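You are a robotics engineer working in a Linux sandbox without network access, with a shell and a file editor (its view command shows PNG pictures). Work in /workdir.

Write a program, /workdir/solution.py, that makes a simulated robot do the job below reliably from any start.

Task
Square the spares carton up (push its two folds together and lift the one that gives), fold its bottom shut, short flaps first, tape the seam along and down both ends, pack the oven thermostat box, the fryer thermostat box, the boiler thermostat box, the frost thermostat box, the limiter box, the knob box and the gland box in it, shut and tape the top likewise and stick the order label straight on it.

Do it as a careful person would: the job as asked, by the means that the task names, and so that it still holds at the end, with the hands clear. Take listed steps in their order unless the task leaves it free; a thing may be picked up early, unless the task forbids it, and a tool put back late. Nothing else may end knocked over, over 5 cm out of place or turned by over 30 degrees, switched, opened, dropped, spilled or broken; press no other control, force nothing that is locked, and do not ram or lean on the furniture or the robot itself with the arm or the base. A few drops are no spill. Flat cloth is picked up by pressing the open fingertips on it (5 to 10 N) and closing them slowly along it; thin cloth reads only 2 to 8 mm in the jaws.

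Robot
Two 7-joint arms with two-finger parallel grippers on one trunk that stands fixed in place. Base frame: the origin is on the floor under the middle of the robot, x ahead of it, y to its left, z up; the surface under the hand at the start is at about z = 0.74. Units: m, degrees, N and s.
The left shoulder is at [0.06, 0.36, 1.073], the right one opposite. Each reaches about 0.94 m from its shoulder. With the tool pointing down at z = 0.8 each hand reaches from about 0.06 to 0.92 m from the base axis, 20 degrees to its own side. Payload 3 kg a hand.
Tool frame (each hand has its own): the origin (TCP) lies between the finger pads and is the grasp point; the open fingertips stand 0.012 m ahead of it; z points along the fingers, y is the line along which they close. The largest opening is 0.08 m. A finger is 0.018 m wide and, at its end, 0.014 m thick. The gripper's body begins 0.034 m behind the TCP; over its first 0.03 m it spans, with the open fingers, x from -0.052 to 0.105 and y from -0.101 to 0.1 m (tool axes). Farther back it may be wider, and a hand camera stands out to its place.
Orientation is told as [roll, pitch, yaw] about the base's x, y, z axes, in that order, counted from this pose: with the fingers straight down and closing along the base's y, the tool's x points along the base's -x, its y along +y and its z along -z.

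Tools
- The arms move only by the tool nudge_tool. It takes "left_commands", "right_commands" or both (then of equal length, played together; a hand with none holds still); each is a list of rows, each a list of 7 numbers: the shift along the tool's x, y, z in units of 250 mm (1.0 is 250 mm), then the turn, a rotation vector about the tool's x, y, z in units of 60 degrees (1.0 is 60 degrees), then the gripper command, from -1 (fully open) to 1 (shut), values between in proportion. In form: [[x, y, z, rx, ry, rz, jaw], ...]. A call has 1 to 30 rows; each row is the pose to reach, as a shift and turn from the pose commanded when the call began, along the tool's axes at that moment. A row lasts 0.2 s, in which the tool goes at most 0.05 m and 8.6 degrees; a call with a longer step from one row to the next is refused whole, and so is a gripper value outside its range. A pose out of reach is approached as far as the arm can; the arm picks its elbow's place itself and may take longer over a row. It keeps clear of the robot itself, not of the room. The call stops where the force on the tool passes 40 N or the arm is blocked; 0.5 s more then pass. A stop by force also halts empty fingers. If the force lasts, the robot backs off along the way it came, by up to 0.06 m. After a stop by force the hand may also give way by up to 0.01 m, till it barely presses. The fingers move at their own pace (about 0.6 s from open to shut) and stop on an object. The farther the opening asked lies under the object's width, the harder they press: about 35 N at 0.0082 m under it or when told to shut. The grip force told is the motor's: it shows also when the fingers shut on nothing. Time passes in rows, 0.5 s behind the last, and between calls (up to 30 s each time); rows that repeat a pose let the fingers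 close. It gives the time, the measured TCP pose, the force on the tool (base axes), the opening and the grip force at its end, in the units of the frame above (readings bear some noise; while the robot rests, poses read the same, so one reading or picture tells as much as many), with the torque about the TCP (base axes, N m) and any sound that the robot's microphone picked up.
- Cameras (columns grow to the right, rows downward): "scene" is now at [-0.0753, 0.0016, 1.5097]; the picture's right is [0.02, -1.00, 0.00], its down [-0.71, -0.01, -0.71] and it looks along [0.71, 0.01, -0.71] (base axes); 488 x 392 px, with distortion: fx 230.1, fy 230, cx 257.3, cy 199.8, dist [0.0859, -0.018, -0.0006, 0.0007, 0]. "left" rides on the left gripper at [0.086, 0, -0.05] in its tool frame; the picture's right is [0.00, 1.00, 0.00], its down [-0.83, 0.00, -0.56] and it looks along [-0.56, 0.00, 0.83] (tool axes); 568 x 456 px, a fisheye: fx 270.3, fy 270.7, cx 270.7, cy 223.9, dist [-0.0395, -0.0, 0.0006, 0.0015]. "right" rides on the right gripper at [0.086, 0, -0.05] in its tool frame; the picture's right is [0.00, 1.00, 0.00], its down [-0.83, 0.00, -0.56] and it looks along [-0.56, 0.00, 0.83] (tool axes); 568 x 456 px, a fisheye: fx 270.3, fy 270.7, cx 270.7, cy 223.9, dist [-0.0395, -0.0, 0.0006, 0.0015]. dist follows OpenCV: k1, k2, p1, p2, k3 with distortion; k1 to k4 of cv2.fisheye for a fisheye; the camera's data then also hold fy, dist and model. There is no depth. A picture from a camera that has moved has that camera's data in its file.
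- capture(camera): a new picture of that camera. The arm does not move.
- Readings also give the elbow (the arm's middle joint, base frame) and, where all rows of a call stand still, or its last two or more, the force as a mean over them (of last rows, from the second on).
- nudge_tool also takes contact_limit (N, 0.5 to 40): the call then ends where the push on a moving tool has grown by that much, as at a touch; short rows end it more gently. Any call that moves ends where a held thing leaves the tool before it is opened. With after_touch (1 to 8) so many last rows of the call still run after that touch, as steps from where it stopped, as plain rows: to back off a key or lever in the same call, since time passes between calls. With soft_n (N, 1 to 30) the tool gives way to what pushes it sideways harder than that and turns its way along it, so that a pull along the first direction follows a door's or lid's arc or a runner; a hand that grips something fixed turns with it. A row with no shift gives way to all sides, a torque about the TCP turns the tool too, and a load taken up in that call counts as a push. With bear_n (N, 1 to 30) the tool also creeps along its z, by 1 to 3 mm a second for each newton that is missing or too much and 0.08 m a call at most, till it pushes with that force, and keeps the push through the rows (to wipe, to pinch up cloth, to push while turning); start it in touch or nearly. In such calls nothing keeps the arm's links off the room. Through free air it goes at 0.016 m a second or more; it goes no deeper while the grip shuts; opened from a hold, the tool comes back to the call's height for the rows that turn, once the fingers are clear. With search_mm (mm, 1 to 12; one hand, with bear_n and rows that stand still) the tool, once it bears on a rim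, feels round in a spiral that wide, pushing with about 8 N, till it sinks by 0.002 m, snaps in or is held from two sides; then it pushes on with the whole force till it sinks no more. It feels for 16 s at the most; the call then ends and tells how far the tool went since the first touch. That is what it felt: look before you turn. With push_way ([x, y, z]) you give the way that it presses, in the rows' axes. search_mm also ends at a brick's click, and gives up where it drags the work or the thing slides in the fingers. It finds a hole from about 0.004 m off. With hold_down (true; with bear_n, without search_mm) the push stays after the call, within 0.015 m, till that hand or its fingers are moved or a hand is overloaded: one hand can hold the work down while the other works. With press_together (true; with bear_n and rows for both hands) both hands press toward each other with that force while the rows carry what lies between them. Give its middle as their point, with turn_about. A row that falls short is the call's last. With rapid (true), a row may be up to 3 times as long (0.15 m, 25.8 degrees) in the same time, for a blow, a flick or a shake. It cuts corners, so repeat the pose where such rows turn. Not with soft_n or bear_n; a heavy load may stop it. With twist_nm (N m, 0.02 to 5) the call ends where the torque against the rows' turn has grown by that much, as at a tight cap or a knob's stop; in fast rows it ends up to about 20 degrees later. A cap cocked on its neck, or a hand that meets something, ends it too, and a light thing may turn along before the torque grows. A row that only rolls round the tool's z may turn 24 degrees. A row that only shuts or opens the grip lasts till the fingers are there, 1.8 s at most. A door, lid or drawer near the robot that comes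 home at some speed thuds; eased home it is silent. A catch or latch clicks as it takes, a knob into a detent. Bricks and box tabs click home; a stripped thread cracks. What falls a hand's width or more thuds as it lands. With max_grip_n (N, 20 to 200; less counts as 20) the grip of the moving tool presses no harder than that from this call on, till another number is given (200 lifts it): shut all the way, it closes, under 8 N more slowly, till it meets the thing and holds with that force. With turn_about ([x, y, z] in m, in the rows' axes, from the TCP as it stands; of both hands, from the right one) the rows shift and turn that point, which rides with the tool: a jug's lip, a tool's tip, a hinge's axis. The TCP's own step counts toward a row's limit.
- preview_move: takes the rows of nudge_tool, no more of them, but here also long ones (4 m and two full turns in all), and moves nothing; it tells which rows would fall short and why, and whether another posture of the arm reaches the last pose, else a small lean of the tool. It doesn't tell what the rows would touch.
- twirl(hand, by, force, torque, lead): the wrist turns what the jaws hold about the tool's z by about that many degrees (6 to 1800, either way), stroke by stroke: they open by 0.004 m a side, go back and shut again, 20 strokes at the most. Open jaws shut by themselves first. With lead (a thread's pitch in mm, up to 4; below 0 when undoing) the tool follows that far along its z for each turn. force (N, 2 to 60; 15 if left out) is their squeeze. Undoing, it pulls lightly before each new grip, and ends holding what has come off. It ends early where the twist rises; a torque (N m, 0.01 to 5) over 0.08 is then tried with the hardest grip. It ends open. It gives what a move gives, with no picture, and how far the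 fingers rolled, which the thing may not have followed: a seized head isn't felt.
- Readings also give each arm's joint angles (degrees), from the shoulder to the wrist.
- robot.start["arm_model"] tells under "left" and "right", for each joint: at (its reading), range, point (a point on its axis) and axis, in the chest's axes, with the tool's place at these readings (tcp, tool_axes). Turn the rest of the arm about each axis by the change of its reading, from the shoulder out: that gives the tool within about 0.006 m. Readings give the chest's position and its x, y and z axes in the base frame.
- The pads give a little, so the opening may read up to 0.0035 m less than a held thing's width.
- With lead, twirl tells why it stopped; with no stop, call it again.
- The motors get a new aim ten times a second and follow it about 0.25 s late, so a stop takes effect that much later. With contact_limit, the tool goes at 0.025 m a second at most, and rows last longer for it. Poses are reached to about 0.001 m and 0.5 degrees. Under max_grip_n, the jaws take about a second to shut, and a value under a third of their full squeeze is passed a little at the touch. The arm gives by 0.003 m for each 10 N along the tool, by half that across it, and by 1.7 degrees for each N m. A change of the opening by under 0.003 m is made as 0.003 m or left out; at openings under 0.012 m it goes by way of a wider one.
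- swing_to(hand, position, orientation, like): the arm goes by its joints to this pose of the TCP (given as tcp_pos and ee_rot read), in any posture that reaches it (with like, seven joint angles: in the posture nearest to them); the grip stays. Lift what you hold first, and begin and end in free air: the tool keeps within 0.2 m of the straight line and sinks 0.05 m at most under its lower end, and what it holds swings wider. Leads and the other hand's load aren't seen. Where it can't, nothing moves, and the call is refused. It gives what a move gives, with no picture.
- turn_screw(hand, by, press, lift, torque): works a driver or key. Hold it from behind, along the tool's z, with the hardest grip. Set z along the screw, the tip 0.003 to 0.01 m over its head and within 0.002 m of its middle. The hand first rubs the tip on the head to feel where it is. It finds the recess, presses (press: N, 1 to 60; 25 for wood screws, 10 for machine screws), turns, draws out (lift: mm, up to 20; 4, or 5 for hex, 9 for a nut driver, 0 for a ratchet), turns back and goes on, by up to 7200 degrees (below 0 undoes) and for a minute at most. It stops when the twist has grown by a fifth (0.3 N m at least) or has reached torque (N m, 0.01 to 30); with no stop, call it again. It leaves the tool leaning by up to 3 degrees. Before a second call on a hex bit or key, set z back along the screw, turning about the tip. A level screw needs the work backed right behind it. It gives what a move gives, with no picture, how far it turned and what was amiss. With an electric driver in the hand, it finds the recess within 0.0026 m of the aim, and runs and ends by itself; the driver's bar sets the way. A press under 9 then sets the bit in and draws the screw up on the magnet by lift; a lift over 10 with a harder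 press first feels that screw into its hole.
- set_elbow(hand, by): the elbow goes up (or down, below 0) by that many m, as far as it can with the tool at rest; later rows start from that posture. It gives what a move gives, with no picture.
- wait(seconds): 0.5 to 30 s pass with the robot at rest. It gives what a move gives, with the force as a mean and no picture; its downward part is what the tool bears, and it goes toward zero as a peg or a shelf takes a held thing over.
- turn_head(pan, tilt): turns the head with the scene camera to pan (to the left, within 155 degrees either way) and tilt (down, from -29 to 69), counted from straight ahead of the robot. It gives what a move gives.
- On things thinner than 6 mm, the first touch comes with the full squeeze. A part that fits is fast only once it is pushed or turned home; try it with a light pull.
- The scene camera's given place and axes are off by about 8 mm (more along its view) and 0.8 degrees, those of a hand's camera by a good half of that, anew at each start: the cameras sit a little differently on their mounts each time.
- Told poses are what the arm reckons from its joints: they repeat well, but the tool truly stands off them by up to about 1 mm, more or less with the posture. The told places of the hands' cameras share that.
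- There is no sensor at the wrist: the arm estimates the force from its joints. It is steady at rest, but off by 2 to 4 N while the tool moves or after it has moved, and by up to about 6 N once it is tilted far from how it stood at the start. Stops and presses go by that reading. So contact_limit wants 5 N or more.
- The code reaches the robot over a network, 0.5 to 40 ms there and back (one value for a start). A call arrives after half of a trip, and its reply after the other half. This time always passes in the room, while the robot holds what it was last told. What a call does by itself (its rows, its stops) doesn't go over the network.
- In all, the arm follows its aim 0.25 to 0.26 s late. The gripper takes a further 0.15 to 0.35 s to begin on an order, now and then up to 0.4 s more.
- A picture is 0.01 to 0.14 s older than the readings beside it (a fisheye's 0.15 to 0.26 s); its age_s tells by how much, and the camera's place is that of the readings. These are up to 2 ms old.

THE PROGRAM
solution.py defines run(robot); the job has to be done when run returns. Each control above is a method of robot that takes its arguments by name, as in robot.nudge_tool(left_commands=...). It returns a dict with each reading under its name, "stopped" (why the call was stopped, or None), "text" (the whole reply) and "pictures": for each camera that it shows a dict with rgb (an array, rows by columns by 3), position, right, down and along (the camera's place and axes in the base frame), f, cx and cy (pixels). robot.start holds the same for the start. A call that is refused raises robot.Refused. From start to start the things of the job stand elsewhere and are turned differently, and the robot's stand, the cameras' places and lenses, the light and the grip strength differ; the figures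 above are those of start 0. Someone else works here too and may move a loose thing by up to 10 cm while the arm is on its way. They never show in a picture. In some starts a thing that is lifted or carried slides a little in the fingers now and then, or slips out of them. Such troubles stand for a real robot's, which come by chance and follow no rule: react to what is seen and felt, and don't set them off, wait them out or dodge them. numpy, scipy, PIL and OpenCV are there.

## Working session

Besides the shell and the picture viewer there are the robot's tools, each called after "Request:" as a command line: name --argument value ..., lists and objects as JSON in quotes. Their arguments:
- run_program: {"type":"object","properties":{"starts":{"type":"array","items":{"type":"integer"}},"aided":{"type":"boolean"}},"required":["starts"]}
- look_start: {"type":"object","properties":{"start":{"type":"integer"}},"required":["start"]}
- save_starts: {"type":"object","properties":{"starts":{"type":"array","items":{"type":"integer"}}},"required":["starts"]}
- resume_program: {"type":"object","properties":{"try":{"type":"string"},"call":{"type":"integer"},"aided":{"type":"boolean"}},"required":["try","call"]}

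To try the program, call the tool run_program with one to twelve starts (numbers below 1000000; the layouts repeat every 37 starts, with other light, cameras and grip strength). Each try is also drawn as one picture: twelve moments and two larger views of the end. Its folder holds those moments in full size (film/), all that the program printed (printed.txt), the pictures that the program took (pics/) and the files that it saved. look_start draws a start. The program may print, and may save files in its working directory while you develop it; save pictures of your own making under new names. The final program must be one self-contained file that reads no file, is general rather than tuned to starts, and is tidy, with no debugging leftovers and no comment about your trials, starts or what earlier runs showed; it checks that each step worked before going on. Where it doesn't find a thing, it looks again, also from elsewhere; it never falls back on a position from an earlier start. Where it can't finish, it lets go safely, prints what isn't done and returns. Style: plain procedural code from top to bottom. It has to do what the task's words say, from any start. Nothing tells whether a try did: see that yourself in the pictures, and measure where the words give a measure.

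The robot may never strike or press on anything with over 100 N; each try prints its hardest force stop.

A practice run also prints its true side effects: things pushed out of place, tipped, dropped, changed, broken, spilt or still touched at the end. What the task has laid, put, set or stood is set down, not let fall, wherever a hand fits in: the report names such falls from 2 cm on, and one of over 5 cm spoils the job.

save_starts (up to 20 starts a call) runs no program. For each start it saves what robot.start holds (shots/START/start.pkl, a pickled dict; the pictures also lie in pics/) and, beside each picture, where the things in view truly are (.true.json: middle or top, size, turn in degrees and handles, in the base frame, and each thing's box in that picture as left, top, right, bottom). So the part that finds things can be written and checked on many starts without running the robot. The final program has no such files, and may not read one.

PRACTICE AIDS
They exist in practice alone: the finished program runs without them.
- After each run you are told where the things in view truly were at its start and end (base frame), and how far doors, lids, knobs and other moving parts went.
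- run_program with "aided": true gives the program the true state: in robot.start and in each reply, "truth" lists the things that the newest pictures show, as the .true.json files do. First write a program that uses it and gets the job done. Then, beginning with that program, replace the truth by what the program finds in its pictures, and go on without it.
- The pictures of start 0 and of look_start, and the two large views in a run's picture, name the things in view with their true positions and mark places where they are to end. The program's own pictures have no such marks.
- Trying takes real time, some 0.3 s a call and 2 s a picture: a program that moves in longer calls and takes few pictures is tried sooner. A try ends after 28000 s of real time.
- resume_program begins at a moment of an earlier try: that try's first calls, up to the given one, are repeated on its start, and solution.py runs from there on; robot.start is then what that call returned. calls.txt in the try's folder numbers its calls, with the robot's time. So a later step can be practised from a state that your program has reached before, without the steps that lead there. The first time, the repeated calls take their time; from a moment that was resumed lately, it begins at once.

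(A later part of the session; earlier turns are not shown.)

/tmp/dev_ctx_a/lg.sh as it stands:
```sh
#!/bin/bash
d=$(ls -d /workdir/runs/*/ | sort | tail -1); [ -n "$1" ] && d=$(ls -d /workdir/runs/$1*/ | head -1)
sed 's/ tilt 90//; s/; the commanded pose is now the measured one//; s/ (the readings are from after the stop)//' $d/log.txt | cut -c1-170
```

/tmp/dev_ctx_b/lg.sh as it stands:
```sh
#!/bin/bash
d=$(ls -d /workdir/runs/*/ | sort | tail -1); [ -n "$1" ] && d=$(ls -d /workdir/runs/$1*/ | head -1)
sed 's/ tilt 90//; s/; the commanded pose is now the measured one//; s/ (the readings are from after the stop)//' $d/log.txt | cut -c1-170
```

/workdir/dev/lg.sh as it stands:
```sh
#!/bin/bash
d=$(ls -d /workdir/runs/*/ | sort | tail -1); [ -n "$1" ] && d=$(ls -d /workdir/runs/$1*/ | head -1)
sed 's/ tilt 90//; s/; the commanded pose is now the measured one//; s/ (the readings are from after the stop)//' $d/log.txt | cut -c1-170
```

```bash
cd /workdir/dev; cat job.py; cat aid.py main.py m.py x.py
```

```text
# ---------------------------------------------------------------- the carton

def clasp(axis, most):
    """Close both hands in along the axis until they press firmly on what is between them."""
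    for _ in range(int(most / 0.002)):
        if sum(lag(hand) @ inward(hand, axis) for hand in SIDE) > 0.008:
            return True
        both(lambda hand: shifted(hand, 0.002 * inward(hand, axis)), hold=1)
    return False


def carry(legs, step=0.012, turn=4):
    """Move both hands as one body; a leg is the place of their middle and their turn from now."""
    middle = (S.aim['left'][0] + S.aim['right'][0]) / 2
    both(lambda hand: [(p + T @ (S.aim[hand][0] - middle), T @ S.aim[hand][1]) for p, T in legs], step=step, turn=turn)


def half_span(opened):
    """Half the distance between the two folds of a tube that is opened by this angle."""
    return np.sqrt(LONG ** 2 + WIDE ** 2 + 2 * LONG * WIDE * cos(opened))


def square_up():
    """Push the folds together, lift the right one, open the tube to its stop and stand it bottom up."""
    yaw, spot, u = S.flat[2], S.spot, way(S.flat[2])
    middle = at(S.flat, 0) - 0.018 * np.cross(Z, u)
    corner = at(middle, TABLE + CARD + 0.0005) + (LONG - WIDE) * u

    def edge(hand, point, lean):
        return touching(point, leaning(SIDE[hand] * u, lean) @ rot(Z, 180), -0.009)

    def lying(opened, rocked, push, leans, up=0.0):
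        folds = {'left': corner + 2 * LONG * (Z * sin(rocked) - u * cos(rocked)),
                 'right': corner + 2 * WIDE * (u * cos(opened - rocked) + Z * sin(opened - rocked)) - 0.002 * Z}
        squeeze = push * unit(folds['right'] - folds['left'])
        return {hand: edge(hand, folds[hand] + SIDE[hand] * squeeze + up * Z, lean) for hand, lean in zip(SIDE, leans)}

    def hanging(opened, leans):
        height = TABLE + 0.02 + 2 * LONG * WIDE * sin(opened) / half_span(opened)
        return {hand: edge(hand, at(middle, height) - SIDE[hand] * half_span(opened) * u, lean) for hand, lean in zip(SIDE, leans)}

    def at_folds(push, up):
        return lying(2, 0, push, (9, 6.5), up).get

    def through(*stages, step=0.008):
        both(lambda hand: [stage[hand] for stage in stages], step=step, turn=4, hold=1)
        st('open')  #DEV
        return sum(lag(hand) @ inward(hand, u) for hand in SIDE)

    both(at_folds(-0.015, 0.12), jaw=0.03)
    for hand in SIDE:
        settle(hand)
    both(at_folds(-0.015, 0.07), step=0.02, hold=1)
    seen = fit(look('left', 'right'), flat_carton, S.flat, A(0.01, 0.01, 3), 0.01)
    print('   folds', round(seen.share, 2), mm(seen.values[:2] - S.flat[:2]), round(seen.values[2] - yaw, 1))  #DEV
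    need(seen.share > 0.27 and np.linalg.norm(seen.values[:2] - S.flat[:2]) < 0.012, 'the carton is not where it was')
    both(at_folds(-0.008, 0.015), step=0.02)
    both(at_folds(-0.008, 0), step=0.004, hold=1)
    strain = through(lying(2, 0, 0.004, (9, 6.5)), step=0.003)
    print('   touch', round(strain, 4))  #DEV
    need(strain > 0.0015, 'the fingertips missed the folds')
    through(lying(6.5, 0, 0.004, (9, 6.5)), lying(6.5, 0, 0.008, (9, 6.5)), lying(8, 0, 0.011, (9, 7)), step=0.002)
    strain = through(lying(13, 0, 0.009, (9, 9)), lying(20, 0, 0.007, (9, 11)), lying(32, 2, 0.004, (11, 11)), step=0.005)
    print('   strain', round(strain, 4))  #DEV
    if strain > 0.015:
        through(lying(20, 0, -0.001, (9, 11)), lying(2, 0, 0.001, (9, 6.5)))
        raise Trouble('the fold did not give')
    need(strain > 0.002, 'a fingertip slid off its fold')
    through(lying(40, 10, 0.003, (15, 11)), lying(50, 17, 0.002, (22, 15)), hanging(62, (30, 22)))
    elbows_up()
    through(hanging(76, (38, 30)), hanging(90, (45, 38)))
    elbows_up()
    through(hanging(105, (52, 46)), hanging(120, (58, 53)), hanging(135, (64, 60)))
    elbows_up()
    need(clasp(u, 0.02), 'the carton did not open between the hands')
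    st('clasp')  #DEV
    held, over = (S.aim['left'][0] + S.aim['right'][0]) / 2, at(spot, 0.98) - 0.02 * X
    carry([(at(held, 0.95), np.eye(3)), (over, rot(Z, -90 - yaw))])
    carry([(over, rot(Y, roll)) for roll in (30, 60, 90)])
    st('rolled')  #DEV
    rolled = dict(S.aim)
    squeeze = half_span(135) - ((rolled['left'][0] + rolled['left'][1] @ A(-0.009, 0, 0.012)) - (rolled['right'][0] + rolled['right'][1] @ A(-0.009, 0, 0.012)))[1] / 2

    def standing(hand, opened, seam, z, push):
        fold = LONG * way(seam) - WIDE * way(seam + opened - 180)
        R = rot(Z, (seam - 45) * (0.8 if hand == 'left' else -0.2)) @ rolled[hand][1]
        return touching(at(spot, z) + SIDE[hand] * (fold - push * unit(fold)), R, -0.009)

    both(lambda hand: [standing(hand, 135, seam, z, squeeze) for seam, z in ((45, 0.96), (56, 0.94), (68, 0.92))], step=0.01, turn=4)
    both(lambda hand: standing(hand, 135, 68, 0.897, squeeze), step=0.005)
    st('down')  #DEV
    both(lambda hand: [standing(hand, opened, seam, 0.897, 0) for opened, seam in ((125, 75), (112, 84), (100, 90), (75, 90))], step=0.008)
    st('eased', 't')  #DEV
    both(lambda hand: standing(hand, 65, 90, 0.897, -0.03), step=0.012)


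def on_flap(hinge, inn, angle, radius):
    """A point on the outer face of a flap that is folded in by angle."""
    return hinge + radius * (inn * sin(angle) + Z * cos(angle)) + CARD * (Z * sin(angle) - inn * cos(angle))


def crease_shorts():
    """Fold both short flaps in with spread fingertips, which also squares the loose tube."""
    def fingers(hand, angle, back=0.0):
        inn = inward(hand, way(S.yaw))
        hinge = at(S.centre, S.top - 0.0065) - (LONG + back) * inn
        return touching(on_flap(hinge, inn, angle, 0.03), leaning(inn, 72), -0.009)

    both(lambda hand: fingers(hand, 0, 0.06), jaw=0.06)
    both(lambda hand: [fingers(hand, angle) for angle in (0, 20, 40, 60, 80, 105)], step=0.006, hold=1)
    st('creased', 'b')  #DEV
    both(lambda hand: [fingers(hand, 70), fingers(hand, 35), fingers(hand, 35, 0.06)], step=0.012)


def crease_long(far, start):
    """One finger of each hand holds a short flap down while the other draws a long flap over it and presses it flat."""
    across = np.cross(inward('right', way(S.yaw)), Z) * (-1 if far else 1)

    def fingers(hand, deep, angle, roll, width, up=0.0, back=0.0):
        inn = inward(hand, way(S.yaw))
        R = rot(np.cross(Z, across), roll) @ leaning(inn, 72)
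        hinge = at(S.centre, S.top - 0.0065 + up) - (LONG + back) * inn + (deep - WIDE) * across
        return touching(on_flap(hinge, inn, angle, 0.028), R, -0.009, -np.sign(R[2, 1]) * (width / 2 + 0.014))

    def curl(hands, keys, counts):
        rows = np.vstack([np.linspace(a, b, count + 1)[1:] for a, b, count in zip(keys, keys[1:], counts)])
        widths = np.r_[rows[1:, 3], rows[-1, 3]]  # the jaws follow later than the arm
        play({hand: [fingers(hand, *row) for row in rows] for hand in hands}, dict.fromkeys(hands, widths))
        st('curled', 'bt'[S.top < 0.9])  #DEV

    before, held = (0.058, start, 17, 0.08, 0, 0.06), (0.069, 108, 17, 0.08, -0.005, 0)
    pinched, slid_out, flat = (0.069, 96, 64, 0.016, -0.005, 0), (0.122, 108, 25, 0.052, 0, 0), (0.122, 100, 2, 0.052, 0, 0)
    both(lambda hand: fingers(hand, *before), jaw=0.08)
    curl(SIDE, [before, (0.058, start, 17, 0.08, 0, 0), (0.069, 88, 17, 0.08, 0, 0), held, held], (7, 3 + (88 - start) // 10, 4, 1))
    curl(SIDE, [held, (0.069, 101, 56, 0.072, -0.005, 0), pinched], (9, 21))
    for hand in SIDE:
        curl([hand], [pinched, (0.073, 84, 60, 0.022, 0, 0), (0.093, 84, 44, 0.031, 0, 0), (0.122, 84, 25, 0.052, 0, 0), slid_out], (3, 3, 5, 3))
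    curl(SIDE, [slid_out, flat, flat], (6, 1))
    curl(SIDE, [flat, (0.105, 90, 2, 0.052, 0.075, 0), (0.105, 90, 2, 0.052, 0.075, 0.07)], (7, 4))


def quarter_turn():
    """Two fingertips push the walls near opposite corners until the carton has turned left by a quarter."""
    askew = near(S.yaw, 0, 90)
    deep, broad = (WIDE, LONG) if abs(sin(S.yaw)) > 0.7 else (LONG, WIDE)

    def finger(hand, share, gap=0.0, back=0.0):
        arm = rot(Z, askew + share * (90 - askew)) @ A(deep + CARD + gap, broad - 0.014 + back, 0)
        point = at(S.centre + share * (S.spot - S.centre) + SIDE[hand] * arm, S.top - 0.012)
        return touching(point, leaning(inward(hand, way(90 + askew * (1 - share))), 68), 0.009, 0.014)

    both(lambda hand: finger(hand, 0, 0.012, 0.07), jaw=0, hold=2, options={'max_grip_n': 200})
    both(lambda hand: finger(hand, 0, 0.012))
    both(lambda hand: [finger(hand, share) for share in np.linspace(0, 1, 19)], step=0.012, hold=1)
    both(lambda hand: finger(hand, 1, 0.06), step=0.02)
    S.centre, S.yaw = S.spot, S.yaw - askew + 90
    st('turned', 'bt'[S.top < 0.9])  #DEV


def hold_shut():
    """The left hand closes down on both long flaps, near the robot's end."""
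    centre, top, along = S.centre, S.top, way(near(S.yaw, 0, 180))
    R = upright(azimuth(along))

    def tent(angle):
        return at(centre - 0.095 * along, top + 0.0095 + 0.072 * cos(angle) + CARD * sin(angle)), R

    angles = np.arange(45, 97, 3)
    gaps = np.minimum(0.08, 2 * (WIDE - 0.072 * sin(np.minimum(angles + 3, 90)) + CARD * cos(np.minimum(angles + 3, 90))))
    go(left=[(at(S.aim['left'][0], max(S.aim['left'][0][2], top + 0.14)), S.aim['left'][1]), (tent(0)[0] + 0.04 * Z, R)], jaws={'left': 0.08})
    settle('left')
    go(left=tent(42), step=0.012)
    play({'left': [tent(angle) for angle in angles]}, {'left': gaps})
    st('tent', 'bt'[S.top < 0.9])  #DEV
    need(lag('left')[2] > -0.008, 'the flaps did not go down')


def palm(hand, middle, across, turned, half):
    """The pose of open fingertips against a side wall; turned by 180 degrees the camera is on top."""
    inn, dip = inward(hand, across), -12 * cos(turned)
    return middle - (half + 0.012 * cos(dip) + 0.009 * abs(sin(dip))) * inn, rot(across, turned - 180) @ leaning(inn, 90 - dip)


def take_between(z, turned):
    """Press the side walls between both hands at this height; gives the direction across them and half their distance."""
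    line, wall = way(near(S.yaw, 90, 90)), (LONG if abs(sin(S.yaw)) > 0.7 else WIDE) + CARD
    both(lambda hand: [palm(hand, at(S.centre, 1.0), line, angle, wall + 0.14) for angle in (180, (180 + turned) / 2, turned)], jaw=0.07)
    both(lambda hand: [palm(hand, at(S.centre, z + up), line, turned, wall + gap) for up, gap in ((0.1, 0.012 + turned / 4000), (0, 0.012))], step=0.02)
    both(lambda hand: palm(hand, at(S.centre, z), line, turned, wall - 0.002), step=0.004, hold=1)
    need(clasp(line, 0.012), 'the carton was not between the hands')
    return line, (S.aim['left'][0] - S.aim['right'][0]) @ line / 2 - 0.012 * cos(12) - 0.009 * sin(12) - 0.002


def release_at_spot(z, half):
    both(lambda hand: palm(hand, at(S.spot, z), Y, 180, half + 0.016), step=0.004)
    both(lambda hand: palm(hand, at(S.spot, z + 0.06), Y, 180, half + 0.06), step=0.02)
    S.centre, S.yaw = S.spot, 90 * round(S.yaw / 90)


def slide_back():
    """Slide the carton between both hands to the working spot and set it straight."""
    z = S.top - 0.034
    _, half = take_between(z, 180)
    both(lambda hand: palm(hand, at(S.spot, z), Y, 180, half + 0.002), step=0.008, turn=3, hold=1)
    release_at_spot(z, half)


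def flip():
    """Lift the carton by its long walls and turn it over."""
    line, half = take_between(0.86, 0)
    st('clasp')  #DEV
    both(lambda hand: [palm(hand, at(p, z), across, 0, half) for p, z, across in ((S.centre, 0.86, line), (S.centre, 0.96, line), (S.spot, 0.96, Y))], step=0.012)
    both(lambda hand: [palm(hand, at(S.spot, 0.96), Y, turned, half) for turned in range(5, 181, 5)], step=0.012, hold=1)
    st('over')  #DEV
    both(lambda hand: palm(hand, at(S.spot, 0.826), Y, 180, half), step=0.012)
    both(lambda hand: palm(hand, at(S.spot, 0.811), Y, 180, half), step=0.004, hold=1)
    S.top = TOP_UP
    release_at_spot(0.811, half)
    st('flipped', 't')  #DEV


def splay():
    """Bend both long top flaps outward, so that they lead the hand in."""
    def fingers(hand, out, z):
        inn = inward(hand, way(S.yaw + 90))
        return at(S.centre - out * inn, z), upright(azimuth(inn))

    both(lambda hand: [fingers(hand, 0.2, 1.0), fingers(hand, 0.064, 0.98), fingers(hand, 0.064, 0.917)], jaw=0.06)
    both(lambda hand: fingers(hand, WIDE + 0.023, 0.917), step=0.006, hold=1)
    st('splayed', 't')  #DEV
    both(lambda hand: [fingers(hand, 0.075, 0.917), fingers(hand, 0.075, 0.98), fingers(hand, 0.2, 1.0)], step=0.02)
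    st('splayed', 't')  #DEV


def bring_to(seam):
    """Have the carton stand on the working spot with its seam along this azimuth; gives the last look at it."""
    for _ in range(5):
        views, seen = find_carton()
        askew = abs(near(S.yaw - seam, 0, 180))
        if abs(near(S.yaw, 0, 90)) > (20 if askew > 45 else 6) or np.linalg.norm(S.centre - S.spot) > (0.05 if askew > 45 else 0.025):
            slide_back()
        elif askew > 45:
            quarter_turn()
        else:
            return views, seen
    raise Trouble('the carton does not stay on the working spot')


import pickle, traceback
OUT = open('log.txt', 'w')
_print = print
def print(*a):
    _print(*a, file=OUT, flush=True)
    if a and not str(a[0]).startswith((' ', '=')): _print(*a)
LOG, TRUE, TAG, QUIET, LOUD = [], {}, [""], True, ("end", "taped", "flipped", "done", "turned")
def aided(): return 'truth' in S.robot.start
def record(camera, reply):
    import sys
    t = reply.get('truth') or []
    if isinstance(t, dict): t = t.get('things', t)
    if getattr(S, 'stamp', None) != round(S.reply['clock'], 1): TRUE.clear(); S.stamp = round(S.reply['clock'], 1)
    TRUE.update({x['name']: x for x in t}); f = sys._getframe(2)
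    while f.f_code.co_name in ('look', 'look_down', '<listcomp>'): f = f.f_back
    LOG.append({'cam': camera, 'tag': TAG[0] or f.f_code.co_name, 'pic': reply['pictures'][camera], 'truth': t, 'pose': {h: pose(h) for h in SIDE}, 'open': {h: opening(h) for h in SIDE}, 'state': state(), 'call': S.robot.n}); TAG[0] = ''
def picture(camera, tag): TAG[0] = tag; record(camera, S.robot.capture(camera=camera))
def dump(): pickle.dump(LOG, open('log.pkl', 'wb'))
def mm(v): return '[' + ' '.join(f'{1000 * x:.0f}' for x in v) + ']'
def qq(): return 'qL' + str(np.round(S.reply['left_joint angles']).astype(int)).replace('  ', ' ') + ' qR' + str(np.round(S.reply['right_joint angles']).astype(int)).replace('  ', ' ')
def angles():
    a = {''.join(w[0] for w in n[14:].split()): t['now'] for n, t in TRUE.items() if n.startswith('spares carton') and 'now' in t}
    a['th'] = a.get('lw') or a.get('rw') or 180 - a.get('bw', 180)
    return a
def st(tag, which=''):
    if QUIET and tag not in LOUD: return
    TRUE.clear(); picture('scene', tag)
    g = lambda v: '[' + ' '.join(f'{x:.0f}' for x in v) + ']'
    a = angles(); c = TRUE.get('spares carton inside', {}); f = TRUE.get('spares carton', {})
    print('  ', tag, 'F', g(S.reply['left_ft_force']), g(S.reply['right_ft_force']), 'lag', mm(lag('left')), mm(lag('right')), f"th={a['th']:.0f}",
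          ' '.join(f'{k}={a[k]:.0f}' for k in ([n + which + 'f' for n in 'lrfb'] if which else []) if k in a), mm(c.get('top', f.get('centre', []))), c.get('yaw', f.get('yaw')))
def true_carton():
    th = angles()['th'] or 90
    if 'spares carton inside' in TRUE:
        c = TRUE['spares carton inside']; up = 1 if c['top'][2] > 0.85 else -1; u = way(c['yaw']); n = up * np.cross(Z, u)
        return at(A(*c['top']) - 0.085 * n + 0.085 * (cos(th) * u + sin(th) * n), 0), c['yaw'], th
    c = TRUE['spares carton']; up = 1 if c['centre'][2] > 0.84 else -1; u = way(c['yaw']); n = up * np.cross(Z, u)
    return at(A(*c['centre']) + 0.002 * n + 0.085 * (cos(th) * u + sin(th) * n), 0), c['yaw'], th
def chk_carton(f):
    out = f'   carton {mm(S.centre[:2] - S.spot[:2])} {near(S.yaw, 45, 180):.1f} sk{f.values[3]:.0f} {f.share:.2f}'
    if 'spares carton inside' in TRUE or 'spares carton' in TRUE:
        c, yaw, th = true_carton(); out += f' err {mm(S.centre[:2] - c[:2])} {near(S.yaw - yaw, 0, 180):.1f}'
    print(out)
def chk_flat():
    c = TRUE.get('spares carton inside'); out = f'   flat {mm(S.flat[:2])} {S.flat[2]:.1f}'
    if c: u = way(c['yaw']); out += f" err {mm(S.flat[:2] - (A(*c['top']) + 0.045 * np.cross(Z, u) + 0.085 * u)[:2])} {S.flat[2] - c['yaw']:.1f}"
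    print(out)
def chk_flaps(an):
    a = angles(); print('   flaps', np.round(an), {k: round(v) for k, v in a.items() if k[1:] == 'bt'[S.top < 0.9] + 'f'})
def chk_box(name, share, b, tol):
    t = TRUE.get(name + ' box')
    if b is None: print('   BOX', name, 'none'); return
    d, a = (b.centre[:2] - t['centre'][:2], near(b.yaw - t['yaw'], 0, 90 if name == 'knob' else 180)) if t else (np.zeros(2), 0)
    if share < 0.7 or np.abs(d).max() > tol or abs(a) > 3 or b.size != BOXES[name][1:]: print('   BOX', name, f'{share:.2f}', mm(b.centre[:2]), 'err', mm(d), f'{a:.0f}', b.size != BOXES[name][1:], t and t['tilt'], len(LOG) - 1)
def chk_gun(f):
    t = TRUE.get('red tape gun'); print('   gun', mm(f.values[:2]), f'{f.values[2]:.1f} {f.share:.2f}', t and ('err ' + mm(f.values[:2] - (A(*t['centre']) + rot(Z, t['yaw']) @ A(-0.042, -0.017, 0))[:2]) + f" {f.values[2] - t['yaw']:.1f}"))
def chk_label(f):
    t = TRUE.get('order label'); print('   label', mm(f.values[:2]), f'{f.values[2]:.1f} {f.share:.2f}', t and ('err ' + mm(f.values[:2] - t['centre'][:2]) + f" {near(f.values[2] - t['yaw'] - 90, 0, 180):.1f}"))
def snap(tag, cam):
    if not aided(): return
    TRUE.clear(); picture(cam, tag); gun_truth(tag)
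def gun_truth(tag):
    t = TRUE.get('red tape gun'); p, R = pose('right')
    if t and tag.startswith('gun'): print('  ', tag, mm(BRACE @ R.T @ (t['centre'] - p)), t['yaw'], t['tilt'], opening('right'))
def show_boxes():
    if len(S.boxes) in (0, 3):
        TRUE.clear(); picture('left', 'inside')
        print('  ', ' '.join(f"{k[:3]}{mm(t['centre'] - S.centre)}{near(t['yaw'], 90, 180):.0f}/{t['tilt']}" for k, t in TRUE.items() if k.endswith(' box') and np.linalg.norm(at(t['centre'], 0) - S.centre) < 0.14))
def lb(tag):
    pass
def finale():
    TRUE.clear(); picture('scene', 'final')
    over('left', at(S.centre + A(0.2, 0.1, 0), 0), upright(-30), height=1.0); picture('left', 'final'); park()
    if aided():
        c, yaw, th = true_carton(); t = TRUE.get('order label') or next((x for e in LOG[::-1] for x in e['truth'] if x['name'] == 'order label'))
        print('   FINAL label', mm(rot(Z, -near(yaw, 0, 180)) @ (t['centre'] - c)), near(t['yaw'] - 90 - yaw, 0, 180), t['tilt'], 'troubles', getattr(S, 'troubles', 0), 't', round(S.reply['clock']), 'calls', S.robot.n)
class Count:
    def __init__(s, robot, n): s.r, s.n = robot, n
    def __getattr__(s, k):
        v = getattr(s.r, k)
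        if k in ('start', 'Refused'): return v
        def f(**a):
            out = v(**a); s.n += 1; return out
        return f
KEYS = ('mounts', 'corner', 'flat', 'spot', 'centre', 'yaw', 'top', 'gun', 'label', 'boxes', 'piles', 'home', 'armed')
def state():
    import copy
    d = {k: copy.deepcopy(getattr(S, k)) for k in KEYS}; d['boxes'] = {k: tuple(b) for k, b in d['boxes'].items()}; return d
STAGES = {}
def dev_stage(index):
    if index == FROM and STATE:
        for k, v in pickle.loads(STATE).items(): setattr(S, k, v)
        S.boxes = {k: Block(*b) for k, b in S.boxes.items()}
    if FROM <= index <= UNTIL:
        print('==', index, STEPS[index][0], 'call', S.robot.n, 't', round(S.reply['clock'])); STAGES[index] = S.robot.n, pickle.dumps(state()); pickle.dump(STAGES, open('stages.pkl', 'wb'))
    return FROM <= index < UNTIL
def dev_trouble(e):
    print('   TROUBLE call', S.robot.n, 't', round(S.reply['clock']), [f'{f.name}:{f.lineno}' for f in traceback.extract_tb(e.__traceback__)][1:-2], qq()); picture('scene', 'trouble')
    S.troubles = getattr(S, 'troubles', 0) + 1
    if S.troubles > PATIENCE: raise SystemExit
def tails():
    stand_back(0.17 * X); picture('left', 'far'); stand_back(-0.2 * X); picture('left', 'near')


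_run = run
def run(robot):
    try: _run(Count(robot, CALL))
    except SystemExit: pass
    finally: dump()
#!/usr/bin/env python3
# m.py [RUN FROM [UNTIL [PATIENCE]]] : dev build, resuming at a stage of an earlier run ('-' = from the start)
import sys, pickle, glob
a = sys.argv[1:] + [None] * 4; FROM, UNTIL, PAT = int(a[1] or 0), int(a[2] or 9), int(a[3] or 4); CALL, STATE = 0, None
if a[0] and a[0] != '-':
    CALL, STATE = pickle.load(open(sorted(glob.glob(f'/workdir/runs/{a[0]}*/stages.pkl'), key=len)[0], 'rb'))[FROM]; print('call', CALL)
src = ''.join(open('/workdir/dev/' + f + '.py').read() for f in 'core aid vision see job pack gun label steps main'.split())
open('/workdir/solution.py', 'w').write(src + f'FROM, UNTIL, PATIENCE, CALL, STATE = {FROM}, {UNTIL}, {PAT}, {CALL}, {STATE!r}\n')
compile(src, 'solution', 'exec')
#!/usr/bin/env python3
# x.py RUN LOGINDEX|stage:N CALL testfile : dev build that runs test() from a call, with the state of a log entry
import sys, pickle, glob
run, idx, call, tf = sys.argv[1:5]; d = sorted(glob.glob(f'/workdir/runs/{run}*/'), key=len)[0]
st = pickle.load(open(d + 'stages.pkl', 'rb'))[int(idx[6:])][1] if idx.startswith('stage') else pickle.dumps(pickle.load(open(d + 'log.pkl', 'rb'))[int(idx)]['state'])
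src = ''.join(open('/workdir/dev/' + f + '.py').read() for f in 'core aid vision see job pack gun label steps'.split()) + open(tf).read()
src += f'''
FROM, UNTIL, PATIENCE = 0, 9, 4
def run(robot):
    begin(Count(robot, {call}))
    for k, v in pickle.loads({st!r}).items(): setattr(S, k, v)
    S.boxes = {{k: Block(*b) for k, b in S.boxes.items()}}
    try: test()
    except SystemExit: pass
    except Trouble as e: print('TROUBLE', e, [f'{{f.name}}:{{f.lineno}}' for f in traceback.extract_tb(e.__traceback__)][1:]); picture('scene', 'trouble')
    finally: dump()
'''
open('/workdir/solution.py', 'w').write(src); compile(src, 'solution', 'exec')
```

```bash
cd /workdir/dev; cat pack.py
```

```text
# ---------------------------------------------------------------- the boxes

BITE, HOVER = 0.005, 0.09  # depth of a grip; distance of the last look
# Places in the carton: the row, the hand's tilt (to reach toward the left end), and how far along it goes in and sets down.
SLOTS = (1, 30, 0.033, 0.047), (-1, 30, 0.033, 0.047), (1, 0, 0, -0.017), (-1, 0, 0, -0.017)
Grasp = namedtuple('Grasp', 'hand turn lean skew spare offset')


def hand_points(width):
    """Points on the outside of a hand, in its tool frame."""
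    fingers = [(x, side * (width / 2 + y), z) for x in (-0.009, 0.009) for side in (-1, 1)
               for y, z in ((0, 0.012), (0.014, 0.012), (0.015, -0.01), (0.022, -0.03))]
    palm = [(side * x, y, z) for side in (-1, 1) for x, z in ((0.022, -0.034), (0.032, -0.1)) for y in np.linspace(-0.1, 0.1, 9)]
    fittings = [(x, y, z) for x in (-0.052, 0.07, 0.108) for y in (-0.02, 0.02) for z in (-0.046, -0.088)]
    wrist = [(0.055 * cos(a), 0.055 * sin(a), z) for a in range(0, 360, 45) for z in (-0.12, -0.2)]
    return np.array(fingers + palm + fittings + wrist)


def clearance(points, blocks):
    """The least gap between these points and the table or the blocks."""
    gaps = [points[:, 2].min() - TABLE]
    for block in blocks:
        local = np.abs((points - at(block.centre, TABLE)) @ rot(Z, block.yaw))
        gaps.append((local - A(0.5, 0.5, 1) * block.size).max(axis=1).min())
    return min(gaps)


def span(box, grasp):
    """How wide a box is between the jaws."""
    return box.size[0 if grasp.turn % 180 else 1] / cos(grasp.skew) + 0.018 * abs(sin(grasp.skew))


def grasp_pose(box, grasp):
    """The pose and the opening with which the hand comes to a box."""
    yaw = box.yaw + grasp.turn + grasp.skew
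    R = rot(way(yaw - 90), grasp.lean) @ upright(yaw)
    depth = 0.01 if grasp.lean else BITE
    return at(box.centre, TABLE + box.size[2] - depth) - grasp.offset * way(yaw), R, min(0.08, span(box, grasp) + grasp.spare)


def can_grasp(box, grasp, blocks):
    p, R, width = grasp_pose(box, grasp)
    side = SIDE[grasp.hand]
    arm = p - A(0.06, 0.36 * side, 1.073)
    if not -228 < side * split(grasp.hand, R)[1] < 95 or np.linalg.norm(arm - 0.22 * R[:, 2]) > 0.84:
        return False
    points = np.vstack([hand_points(width) - back * Z for back in (0, 0.03, 0.06, HOVER)]) @ R.T + p
    farther = p + 0.005 * unit(at(arm, 0))
    return clearance(points, blocks) > grasp.spare / 5 and all(posture(grasp.hand, farther + up * Z, R) is not None for up in (0, 0.1))


def packing_grasps(box):
    """Upright grasps across the narrow side, off its middle by as much as the hand needs in the carton."""
    turns = sorted((-90, 90), key=lambda turn: abs(near(box.yaw + turn, -60) + 60))
    return [Grasp('left', turn, 0, 0, spare, box.size[1] / 2 - 0.023) for spare in (0.018, 0.01) for turn in turns]


def any_grasps(box):
    """Every way to pick a box up, the surest first."""
    hands = [hand for hand in SIDE if hand == 'left' or (box.centre[1] < 0.1 and S.top is None)]
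    grasps = [Grasp(*choice) for choice in product(hands, (-90, 90, 0, 180), (0, 15, -15, 28, -28, 33, -45, 45, -56, 56),
                                                   (0, 12, -12, 24, -24), (0.018, 0.008, 0.004), (0, 0.011, -0.011))]
    tight = {g: min(g.spare, 0.08 - span(box, g)) for g in grasps}
    return sorted((g for g in grasps if tight[g] > 0.0035 and not (g.skew and g.offset)), key=lambda g: (
        abs(g.lean) + 1.5 * abs(g.skew) + 70 * (g.hand == 'right') + 4000 * (0.018 - tight[g]) + 2000 * abs(g.offset)))


def first_grasp(box, grasps, blocks):
    return next((grasp for grasp in grasps if can_grasp(box, grasp, blocks)), None)


def flat_block(height=0.04):
    return Block(S.flat, S.flat[2], (0.41, 0.275, height))


def packing_carton():
    return Block(S.centre if S.top else S.spot, 0, (2 * WIDE + 0.04, 2 * LONG + 0.02, 0.195))


def beside(name):
    return [box for other, box in S.boxes.items() if other != name]


def plan_move(name, obstacles, barred):
    """A grasp and a free place from which the box can be packed, or None. Barred are discs to stay out of."""
    box, others = S.boxes[name], beside(name)
    table = [A(x, y, 0) for x in np.arange(S.corner[0] + 0.06, 0.82, 0.02) for y in np.arange(S.corner[1] - 0.06, 0.2, -0.02)]

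    def room(p):
        return min([0.12] + [np.linalg.norm(p - other.centre) for other in others] + [np.linalg.norm(p - q) - r + 0.12 for q, r in barred])

    places = sorted((p for p in table if room(p) > 0.09), key=lambda p: 0.01 * np.linalg.norm(p - A(0.62, 0.42, 0)) - room(p))
    for grasp in islice((g for g in any_grasps(box) if can_grasp(box, g, others + obstacles)), 6):
        for p, facing in product(places, (-90, -60, -30, 0, -120, -150, 180, 30, 60)):
            moved = Block(p, facing - grasp.turn, box.size)
            if can_grasp(moved, grasp._replace(skew=0), others + obstacles) and first_grasp(moved, packing_grasps(moved), others + [packing_carton()]):
                return grasp, moved
    return None


def holds_box(hand):
    return S.jaw[hand] == 0 and opening(hand) > 0.024


def pick(name, grasp):
    """Come up to a box, look once more and take it; False if it lies otherwise than was thought."""
    hand, box = grasp.hand, S.boxes[name]
    p, R, width = grasp_pose(box, grasp)
    over(hand, p - HOVER * R[:, 2], R, width)
    go(**{hand: (p - HOVER * R[:, 2], R)}, step=0.03, hold=1)
    share, seen = box_in(look(hand), name, around(box.centre, 0.13))
    chk_box(name, share, seen, 0.002)  #DEV
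    need(share > 0.5, f'the {name} box is not where it was')
    seen = S.boxes[name] = seen._replace(yaw=near(seen.yaw, box.yaw, 90 if seen.size[1] - seen.size[0] < 0.003 else 180))
    if np.linalg.norm(seen.centre - box.centre) > 0.01 or abs(seen.yaw - box.yaw) > 10 or not np.allclose(seen.size, box.size, atol=0.003):
        return False
    p, R, width = grasp_pose(seen, grasp)
    go(**{hand: (p - 0.03 * R[:, 2], R)}, step=0.015)
    go(**{hand: (p, R)}, step=0.006, hold=1, options={'contact_limit': 10})
    grip(hand, 0, 2, max_grip_n=20)
    print('   gripped', name, opening(hand), S.reply['clock'])  #DEV
    need(-0.009 < opening(hand) - box.size[0 if grasp.turn % 180 else 1] < 0.016, f'the {name} box is not in the jaws')
    shift(hand, 0.06 * Z, step=0.015)
    return True


def lower(hand, most):
    """Go down until what is held touches."""
    with suppress(Trouble):
        shift(hand, -most * Z, step=0.002, options={'contact_limit': 8})


def set_down(name, grasp, place):
    """Put the held box on the table."""
    hand, (p, R, width) = grasp.hand, grasp_pose(place, grasp._replace(skew=0))
    over(hand, p, R)
    go(**{hand: (p + 0.016 * Z, R)}, step=0.02)
    lower(hand, 0.018)
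    st('placed')  #DEV
    grip(hand, width, max_grip_n=200)
    shift(hand, 0.06 * Z, step=0.015)
    S.boxes[name] = place


def stow(name, grasp):
    """Set the held box down on a free place in the carton, else on a pile that leaves it room under the flaps."""
    need(see_carton(look('right', 'scene')) is not None, 'the carton is not where it was')
    width, _, height = S.boxes[name].size
    slot = S.piles.index(0) if 0 in S.piles else min((0, 3, 2, 1), key=lambda slot: max(0.09, S.piles[slot] + height))
    hand, along, (row, tilt, middle, end) = grasp.hand, way(near(S.yaw, 90, 180)), SLOTS[slot]
    across = row * np.cross(along, Z)
    R = rot(np.cross(along, Z), tilt) @ upright(azimuth(across))

    def inside(s, z):
        return at(S.centre + 0.028 * across + s * along, z), R

    low = TABLE + 2 * CARD + S.piles[slot] + width / 2 * sin(tilt) + (height - BITE) * cos(tilt)
    over(hand, *inside(middle, ABOVE), swivel=40)
    try:
        go(**{hand: [inside(middle, ABOVE), inside(middle, low + 0.06), inside(end, low + 0.014)]}, step=0.02)
    except Trouble:
        if pose(hand)[0][2] > low + 0.03:
            S.piles[slot] += 0.04 * (holds_box(hand) and pose(hand)[0][2] < low + 0.07)  # something lies there already
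            raise
    lower(hand, S.aim[hand][0][2] - low + 0.003)
    st('set'); print('   set', opening(hand), round(pose(hand)[0][2] - low, 4), bool(S.reply['stopped']))  #DEV
    grip(hand, width + 0.01, max_grip_n=200)
    del S.boxes[name]
    S.piles[slot] += height
    shift(hand, -0.012 * R[:, 2], step=0.004, jaws={hand: width + (0.024 if tilt else 0.01)})
    shift(hand, -0.018 * R[:, 2], step=0.006)
    go(**{hand: [inside(middle, low + 0.06), inside(middle, ABOVE)]}, step=0.03)
    show_boxes()  #DEV


def transfer(name, grasp, put, *where):
    """Pick a box up and put it somewhere. After a mishap it is put back if it is still held, and else looked for."""
    hand = grasp.hand
    if hand == 'right':
        park()
    try:
        if pick(name, grasp):
            put(name, grasp, *where)
    except Trouble as trouble:
        print(f'The {name} box: {trouble}')
        if holds_box(hand):
            go(**{hand: (at(S.aim[hand][0], ABOVE), S.aim[hand][1])}, step=0.02)
            set_down(name, grasp, S.boxes[name])
        elif S.top and clearance(at(pose(hand)[0], 0.85)[None], [packing_carton()]) < 0:
            S.boxes.pop(name, None)
            with suppress(Trouble):  # unless it is seen on the table, it lies in the carton
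                find_boxes([name], 0.8)
        else:
            grip(hand, 0.08 if S.jaw[hand] == 0 else S.jaw[hand], max_grip_n=200)
            if hand == 'right':
                park()
            find_boxes([name])
    if hand == 'right':
        park()


def clear_away():
    """Move the boxes that are in the way of the carton or out of an upright hand's reach."""
    obstacles, barred = [flat_block(0.016)], [(S.spot, 0.265), (at(S.flat, 0) - 0.205 * way(S.flat[2]), 0.09)]

    def in_the_way(box):
        return any(np.linalg.norm(box.centre - q) < r - 0.02 for q, r in barred)

    for _ in range(5):
        for name in sorted(S.boxes, key=lambda name: np.linalg.norm(S.boxes[name].centre - S.spot)):
            box = S.boxes[name]
            if in_the_way(box) or not first_grasp(box, packing_grasps(box), [packing_carton()]):
                plan = plan_move(name, obstacles, barred)
                print('   move', name, plan and (tuple(plan[0]), mm(plan[1].centre), plan[1].yaw))  #DEV
                if plan:
                    transfer(name, plan[0], set_down, plan[1])


def pack(name):
    """Put one box into the carton, if need be by way of another place."""
    for _ in range(8):
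        box = S.boxes[name]
        grasp = first_grasp(box, packing_grasps(box), beside(name) + [packing_carton()])
        if grasp:
            transfer(name, grasp, stow)
        else:
            plan = plan_move(name, [packing_carton()], [(S.centre, 0.265)])
            need(plan, f'the {name} box cannot be reached')
            print('   move', name, tuple(plan[0]))  #DEV
            transfer(name, plan[0], set_down, plan[1])
        if name not in S.boxes:
            return
    raise Trouble(f'the {name} box could not be picked up')
```

```bash
cd /workdir/dev; cat t_tail.py tf.py; ./lg.sh 112_start97 | tail -120 | cut -c1-190
```

```text
import sys
exec(open('/workdir/dev/tq.py').read())
ims=[]
for run in sys.argv[2:]:
  for d in sorted(glob.glob(f'/workdir/runs/{run}*/log.pkl')):
    L=pickle.load(open(d,'rb'))
    for i,e in enumerate(L):
        if e['tag'] not in sys.argv[1].split(','): continue
        v=V(e); s=1 if e['tag']=='far' else -1
        al=way(near(S.yaw,0,180)); P=np.array([at(S.centre,S.top+z)+s*0.124*al+y*np.cross(Z,al) for z in (0.01,-0.1) for y in (-0.09,0.09)])
        uv=project(v,P); a=np.maximum(uv.min(0)-10,0).astype(int); b=(uv.max(0)+10).astype(int)
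        x=im(L,i,(a[0],a[1],b[0],b[1]),2.5); cv2.putText(x,d.split('/')[-2][9:]+' '+e['tag']+str(i),(3,14),0,0.5,(0,255,255),1); ims.append(x)
sheet(ims,6,230)
import sys
exec(open('/workdir/dev/vt.py').read())
ims=[]
for run in sys.argv[1:]:
  for d in sorted(glob.glob(f'/workdir/runs/{run}*/log.pkl')):
    L=pickle.load(open(d,'rb'))
    es=[e for e in L if e['tag']=='final' and e['cam']=='left']
    if not es: continue
    e=es[-1]; v=V(e)
    uv=project(v, block(S.centre, S.yaw, A(0.25,0.18,0.105)))
    a=np.maximum(uv.min(0)-10,0).astype(int); b=(uv.max(0)+10).astype(int)
    im=e['pic']['rgb'][a[1]:b[1],a[0]:b[0],::-1].copy()
    im=cv2.resize(im,None,fx=2,fy=2,interpolation=cv2.INTER_CUBIC); im=np.clip(255*(im/255.)**0.7,0,255).astype(np.uint8)
    cv2.putText(im,d.split('/')[-2],(3,14),0,0.5,(0,255,255),1); ims.append(im)
sheet(ims,4,330)
   carton [-1 0] 90.8 sk0 0.84 err [0 2] -0.2
   settle left (array([ -17.,   43.,   65.,   95.,  -41.,   70., -121.]), array([   7.,   26.,   31.,   97.,  -15.,   61., -136.])) [0 0 0]
   set 0.0473 -0.0018 False
   BOX gland 0.84 [772 456] err [-1 -2] -0 False 0 81
   gripped gland 0.0449 725.6
   carton [-1 0] 90.7 sk0 0.85 err [0 2] -0.3
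   settle left (array([26., 32.,  7., 84., -4., 64., 34.]), array([ 13.,  34.,  25.,  84., -15.,  66.,  40.])) [-0 0 0]
   set 0.0449 -0.0011 False
   ove[45 63 767]93/0 fry[-42 61 767]86/0 boi[44 -15 765]91/4 fro[-41 -16 765]91/4 lim[35 57 805]93/0 kno[-31 -16 807]91/4 gla[37 -16 801]91/4
== 6 fold the top shut call 401 t 743
   carton [-1 -1] 90.1 sk-0 0.74 err [0 0] -0.9
   shorts [0.09 0.06]
   flaps [-8. -9.] {'rtf': 0, 'ltf': 0, 'btf': -8, 'ftf': -9}
   carton [11 -1] 91.0 sk0 0.73 err [-0 -1] -0.0
   shorts [0.85 1.91]
   flaps [ 42. -10.] {'rtf': 87, 'ltf': 87, 'btf': 42, 'ftf': -9}
   carton [9 -1] 91.8 sk1 0.74 err [-1 1] 0.8
   shorts [1.09 1.88]
   flaps [35. 42.] {'rtf': 87, 'ltf': 87, 'btf': 35, 'ftf': 43}
== 7 tape the top call 424 t 805
   carton [9 -1] 91.1 sk1 0.75 err [-1 0] 0.1
   turned F [5 -3 2] [-2 -2 -2] lag [0 -0 1] [1 0 2] th=90 ltf=87 rtf=87 ftf=43 btf=35 [635 77 792] 0.0
   settle left (array([-49.,  30.,  38., 112.,  58.,  80.,  47.]), array([-16.,  25.,   0., 110.,  70.,  92.,  42.])) [1 -0 1]
   carton [-1 0] -0.3 sk-0 0.99 err [-1 0] -0.3
   gun [610 -370] 0.0 0.99 err [1 1] 0.0
   label [680 -528] -37.4 1.00 err [-3 2] -0.4
   aside 0.0
   gun gripped [-43 18 -0] 0.0 0 0.0219
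   force 27.9
   settle right (array([ 3., 52., 20., 61., 62., 63., 73.]), array([16., 51., -4., 60., 80., 71., 70.])) [-1 0 2]
   [154. -52.] [3. 0.] 0.0219 [-0.4 -0.  -0.2]  | 14 57 0 60 79 68 65
   slide [-2 1] 0.77
   gun start [-43 18 -1] -18.0 89 0.0219
   [154. -52.] [3. 0.] 0.0219 [-0.5 -0.4  0.2]  | 14 57 0 60 79 68 65
   [119. -52.] [3. 0.] 0.0224 [-1.9 -0.4 -1.2] rip | 14 48 2 74 81 66 57
   [111.  -8.] [3. 0.] 0.0231 [-1.9  0.2 -0. ] snap, rip, rip | 14 43 2 77 80 66 59
   [112.   7.] [10.  0.] 0.0223 [-1.6  0.1 -2.6] rip | 16 36 0 86 84 63 50
   [110.   7.] [10.  0.] 0.0223 [-1.6  0.7 -4.9]  | 16 36 0 86 84 63 50
   [54.  7.] [10.  0.] 0.027 [-0.6 -0.1 -6.8]  | 16 27 2 100 87 61 45
   [-116.    7.] [10.  0.] 0.027 [-0.1 -0.3 -6.4] rip, rip, rip | 18 3 7 133 98 56 34
   [-142.    1.] [96.  0.] 0.0219 [ 0.6 -0.3  0.5] rip | 24 23 13 163 145 94 -103
   [-142.   -6.] [96.  0.] 0.0219 [ 1.2 -0.6 -1.6]  | 26 25 11 162 144 96 -105
   [-138.   -6.] [96.  0.] 0.0219 [ 1.9 -1.1 -1.5]  | 26 26 10 162 144 96 -105
   [-136.   -6.] [96.  0.] 0.0221 [ 2.  -0.8 -1.8]  | 26 26 10 161 144 95 -105
   [-134.   -6.] [96.  0.] 0.0221 [ 3.1 -1.1 -1.3]  | 26 26 10 161 143 95 -105
   [-133.   -6.] [96.  0.] 0.0223 [ 4.1 -1.2 -1.5]  | 25 26 10 161 143 95 -104
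   [-133.  -35.] [96.  0.] 0.025 [ 2.2 -1.3 -1.7]  | 26 33 9 158 141 98 -108
   [-133.  -49.] [96.  0.] 0.0265 [ 0.9 -1.4 -2.3]  | 26 36 8 156 141 99 -109
   [-134.  -51.] [62. 14.] 0.0248 [-0.6 -0.2 -0.5]  | 23 6 14 160 142 69 -69
   [-134.  -52.] [48. 14.] 0.0257 [-1.1  0.3 -2.5] rip | 22 1 13 156 134 61 -48
   [-134.  -52.] [44. 14.] 0.0264 [-0.4 -0.3 -2.7]  | 21 1 13 154 131 59 -42
   [-134.  -53.] [40. 14.] 0.027 [-0.5 -0.5 -3. ] rip | 21 1 13 152 128 58 -35
   [-134.  -53.] [37. 14.] 0.0274 [-0.5 -0.7 -3.9]  | 20 1 12 151 126 57 -31
   [-132.  -54.] [35. 14.] 0.0279 [-0.5 -0.8 -3.7]  | 20 1 12 150 124 56 -28
   [-129.  -55.] [33. 14.] 0.0284 [-1.1 -0.6 -4.1] rip | 20 2 12 148 121 56 -24
   [-125.  -55.] [33. 14.] 0.0284 [-0.4 -0.7 -4.4]  | 20 2 12 148 121 56 -24
   [-184.  -55.] [33. 14.] 0.0287 [-0.6  0.1 -2.7] rip, rip | 22 -4 14 156 128 56 -27
   [-169.   30.] [8. 0.] 0.0219 [ 0.1 -0.5  0.3]  | 18 -5 9 140 99 56 39
   taped F [4 -2 3] [-3 -4 -6] lag [-0 0 1] [-0 -1 1] th=90 ltf=90 ftf=90 btf=90 [629 70 792] 2.0
   whole False
   gun back [-47 17 1] 0.0 0 0.0219
   gun [614 -368] -0.0 1.00 err [-0 1] -0.0
   label [680 -528] -37.5 1.00 err [-3 2] -0.5
   carton [-2 -7] 2.8 sk-1 0.97 err [0 0] 0.8
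   gun [614 -368] -0.0 0.99 err [0 1] -0.0
   label [680 -528] -37.5 1.00 err [-3 2] -0.5
   aside 0.0
   gun gripped [-42 17 -0] 0.0 0 0.0219
   force 28.1
take_gun: stopped in row 5 (right hand): the held thing left the tool
   TROUBLE call 512 t 967 ['take_gun:1336', 'go:165'] qL[-16 25  0 110 70 92 42] qR[ -3 19  2 138 -3  4  1]
   gun [616 -381] -2.8 1.00 err [-1 1] 0.2
   label [680 -528] -37.6 1.00 err [-3 2] -0.6
   aside 0.0
   gun gripped [-43 17 0] -3.0 0 0.0219
   force 27.7
   settle right (array([ 6., 54., 14., 57., 65., 68., 73.]), array([16., 53., -4., 56., 78., 75., 71.])) [0 0 1]
   [154. -52.] [3. 0.] 0.0219 [-0.5  0.3  0.3]  | 13 59 0 57 77 71 65
   slide [-1 0] 0.81
   gun start [-42 18 1] -4.0 90 0.0219
   [154. -52.] [3. 0.] 0.0219 [-0.1  0.1 -0. ]  | 13 59 0 57 77 71 65
   [119. -52.] [3. 0.] 0.0224 [-1.7  0.3 -1.2] rip | 13 50 2 72 79 68 57
   [111.  -8.] [3. 0.] 0.0233 [-1.7  0.2 -0.3] snap, rip, rip | 15 44 0 75 80 69 60
   [112.   7.] [10.  0.] 0.0224 [-1.6  0.5 -2.7] rip | 15 38 1 84 82 66 51
   [110.   7.] [10.  0.] 0.0224 [-1.8  0.6 -4.9]  | 15 37 1 84 82 66 50
   [54.  7.] [10.  0.] 0.0269 [-0.6  0.2 -6.5]  | 15 28 2 99 84 64 45
   [-116.    7.] [10.  0.] 0.0269 [-0.9 -0.1 -6.1] rip, rip, rip | 16 3 6 133 93 60 34
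   [-142.    1.] [96.  0.] 0.0221 [0.5 0.3 0.8] rip | 22 23 8 164 136 94 -102
   [-142.   -6.] [96.  0.] 0.0221 [1.5 0.5 0.7]  | 22 25 8 163 135 95 -103
   [-138.   -6.] [96.  0.] 0.0221 [5.9 0.4 0.9] rip | 22 25 8 163 135 95 -103
   [-138.  -35.] [96.  0.] 0.0221 [ 5.6 -0.1  0.4] rip | 22 32 7 160 133 97 -106
   [-138.  -49.] [96.  0.] 0.0221 [ 5.6 -0.   0.2] rip | 22 35 6 158 132 98 -108
   [-138.  -51.] [62.  0.] 0.0223 [ 0.8  0.4 -0. ] snap, rip | 19 4 13 162 134 71 -54
   [-138.  -52.] [48.  0.] 0.0223 [0.4 0.5 0.2]  | 19 0 12 158 126 63 -31
   [-138.  -52.] [44.  0.] 0.0224 [ 0.1  0.  -0.1]  | 18 -1 12 156 124 61 -25
   [-138.  -53.] [40.  0.] 0.0224 [0.7 1.  0. ] snap | 18 -1 12 154 120 60 -18
   [-184.  -53.] [40.  0.] 0.0224 [-0.1 -0.5  0.3]  | 20 -6 14 161 125 60 -20
   [-169.   30.] [8. 0.] 0.0221 [-0.4 -0.2  0.3]  | 16 -5 8 140 94 60 39
   taped F [3 -2 2] [-1 -2 -5] lag [1 -0 1] [-0 -0 0] th=90 ltf=90 rtf=90 ftf=90 btf=90 [629 70 792] 2.0
   whole True
   gun back [-46 17 0] -3.0 1 0.0219
   gun [619 -380] -2.9 0.98 err [1 1] 0.1
   label [680 -528] -37.4 1.00 err [-3 2] -0.4
   carton [-2 -7] 2.8 sk-1 0.98 err [0 0] 0.8
   seam 1.0 [array([0.82, 0.83, 0.52], dtype=float32), array([0.83, 0.84, 0.51], dtype=float32)]
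== 8 stick the label on call 574 t 1082
   carton [-3 -7] 2.8 sk-1 0.97 err [0 0] 0.8
   carton [-3 -6] 2.7 sk-0 0.99 err [0 0] 0.7
   label [682 -528] -37.4 0.98 err [-1 2] -0.4
   pinch 75
   label [638 -56] 0.8 0.84 err [0 -2] -1.2
   laid [1 -2 -845] -0.3
   carton [-2 -7] 2.7 sk-0 0.97 err [-1 -0] 0.7
   label [638 -62] 3.7 1.00 err [-0 -2] -0.3
   carton [-3 -7] 2.7 sk-0 0.97 err [-1 0] 0.7
   label [638 -61] 3.6 1.00 err [0 -1] -0.4
The label lies 0.8 degrees off the seam.
   settle left False [1 1 1]
   FINAL label [3 -43 845] 2.0 0 troubles 1 t 1204 calls 627
The carton is packed, taped and labelled.
```

```bash
cd /workdir/dev; cat tq.py; python3 t_tail.py near 112
```

```text
exec(open('/workdir/dev/vt.py').read())
def im(L,i,crop=None,s=1):
    x=L[i]['pic']['rgb'][...,::-1]
    if crop: x=x[crop[1]:crop[3],crop[0]:crop[2]]
    x=cv2.resize(x,None,fx=s,fy=s,interpolation=cv2.INTER_CUBIC); return np.clip(255*(x/255.)**0.7,0,255).astype(np.uint8)
```

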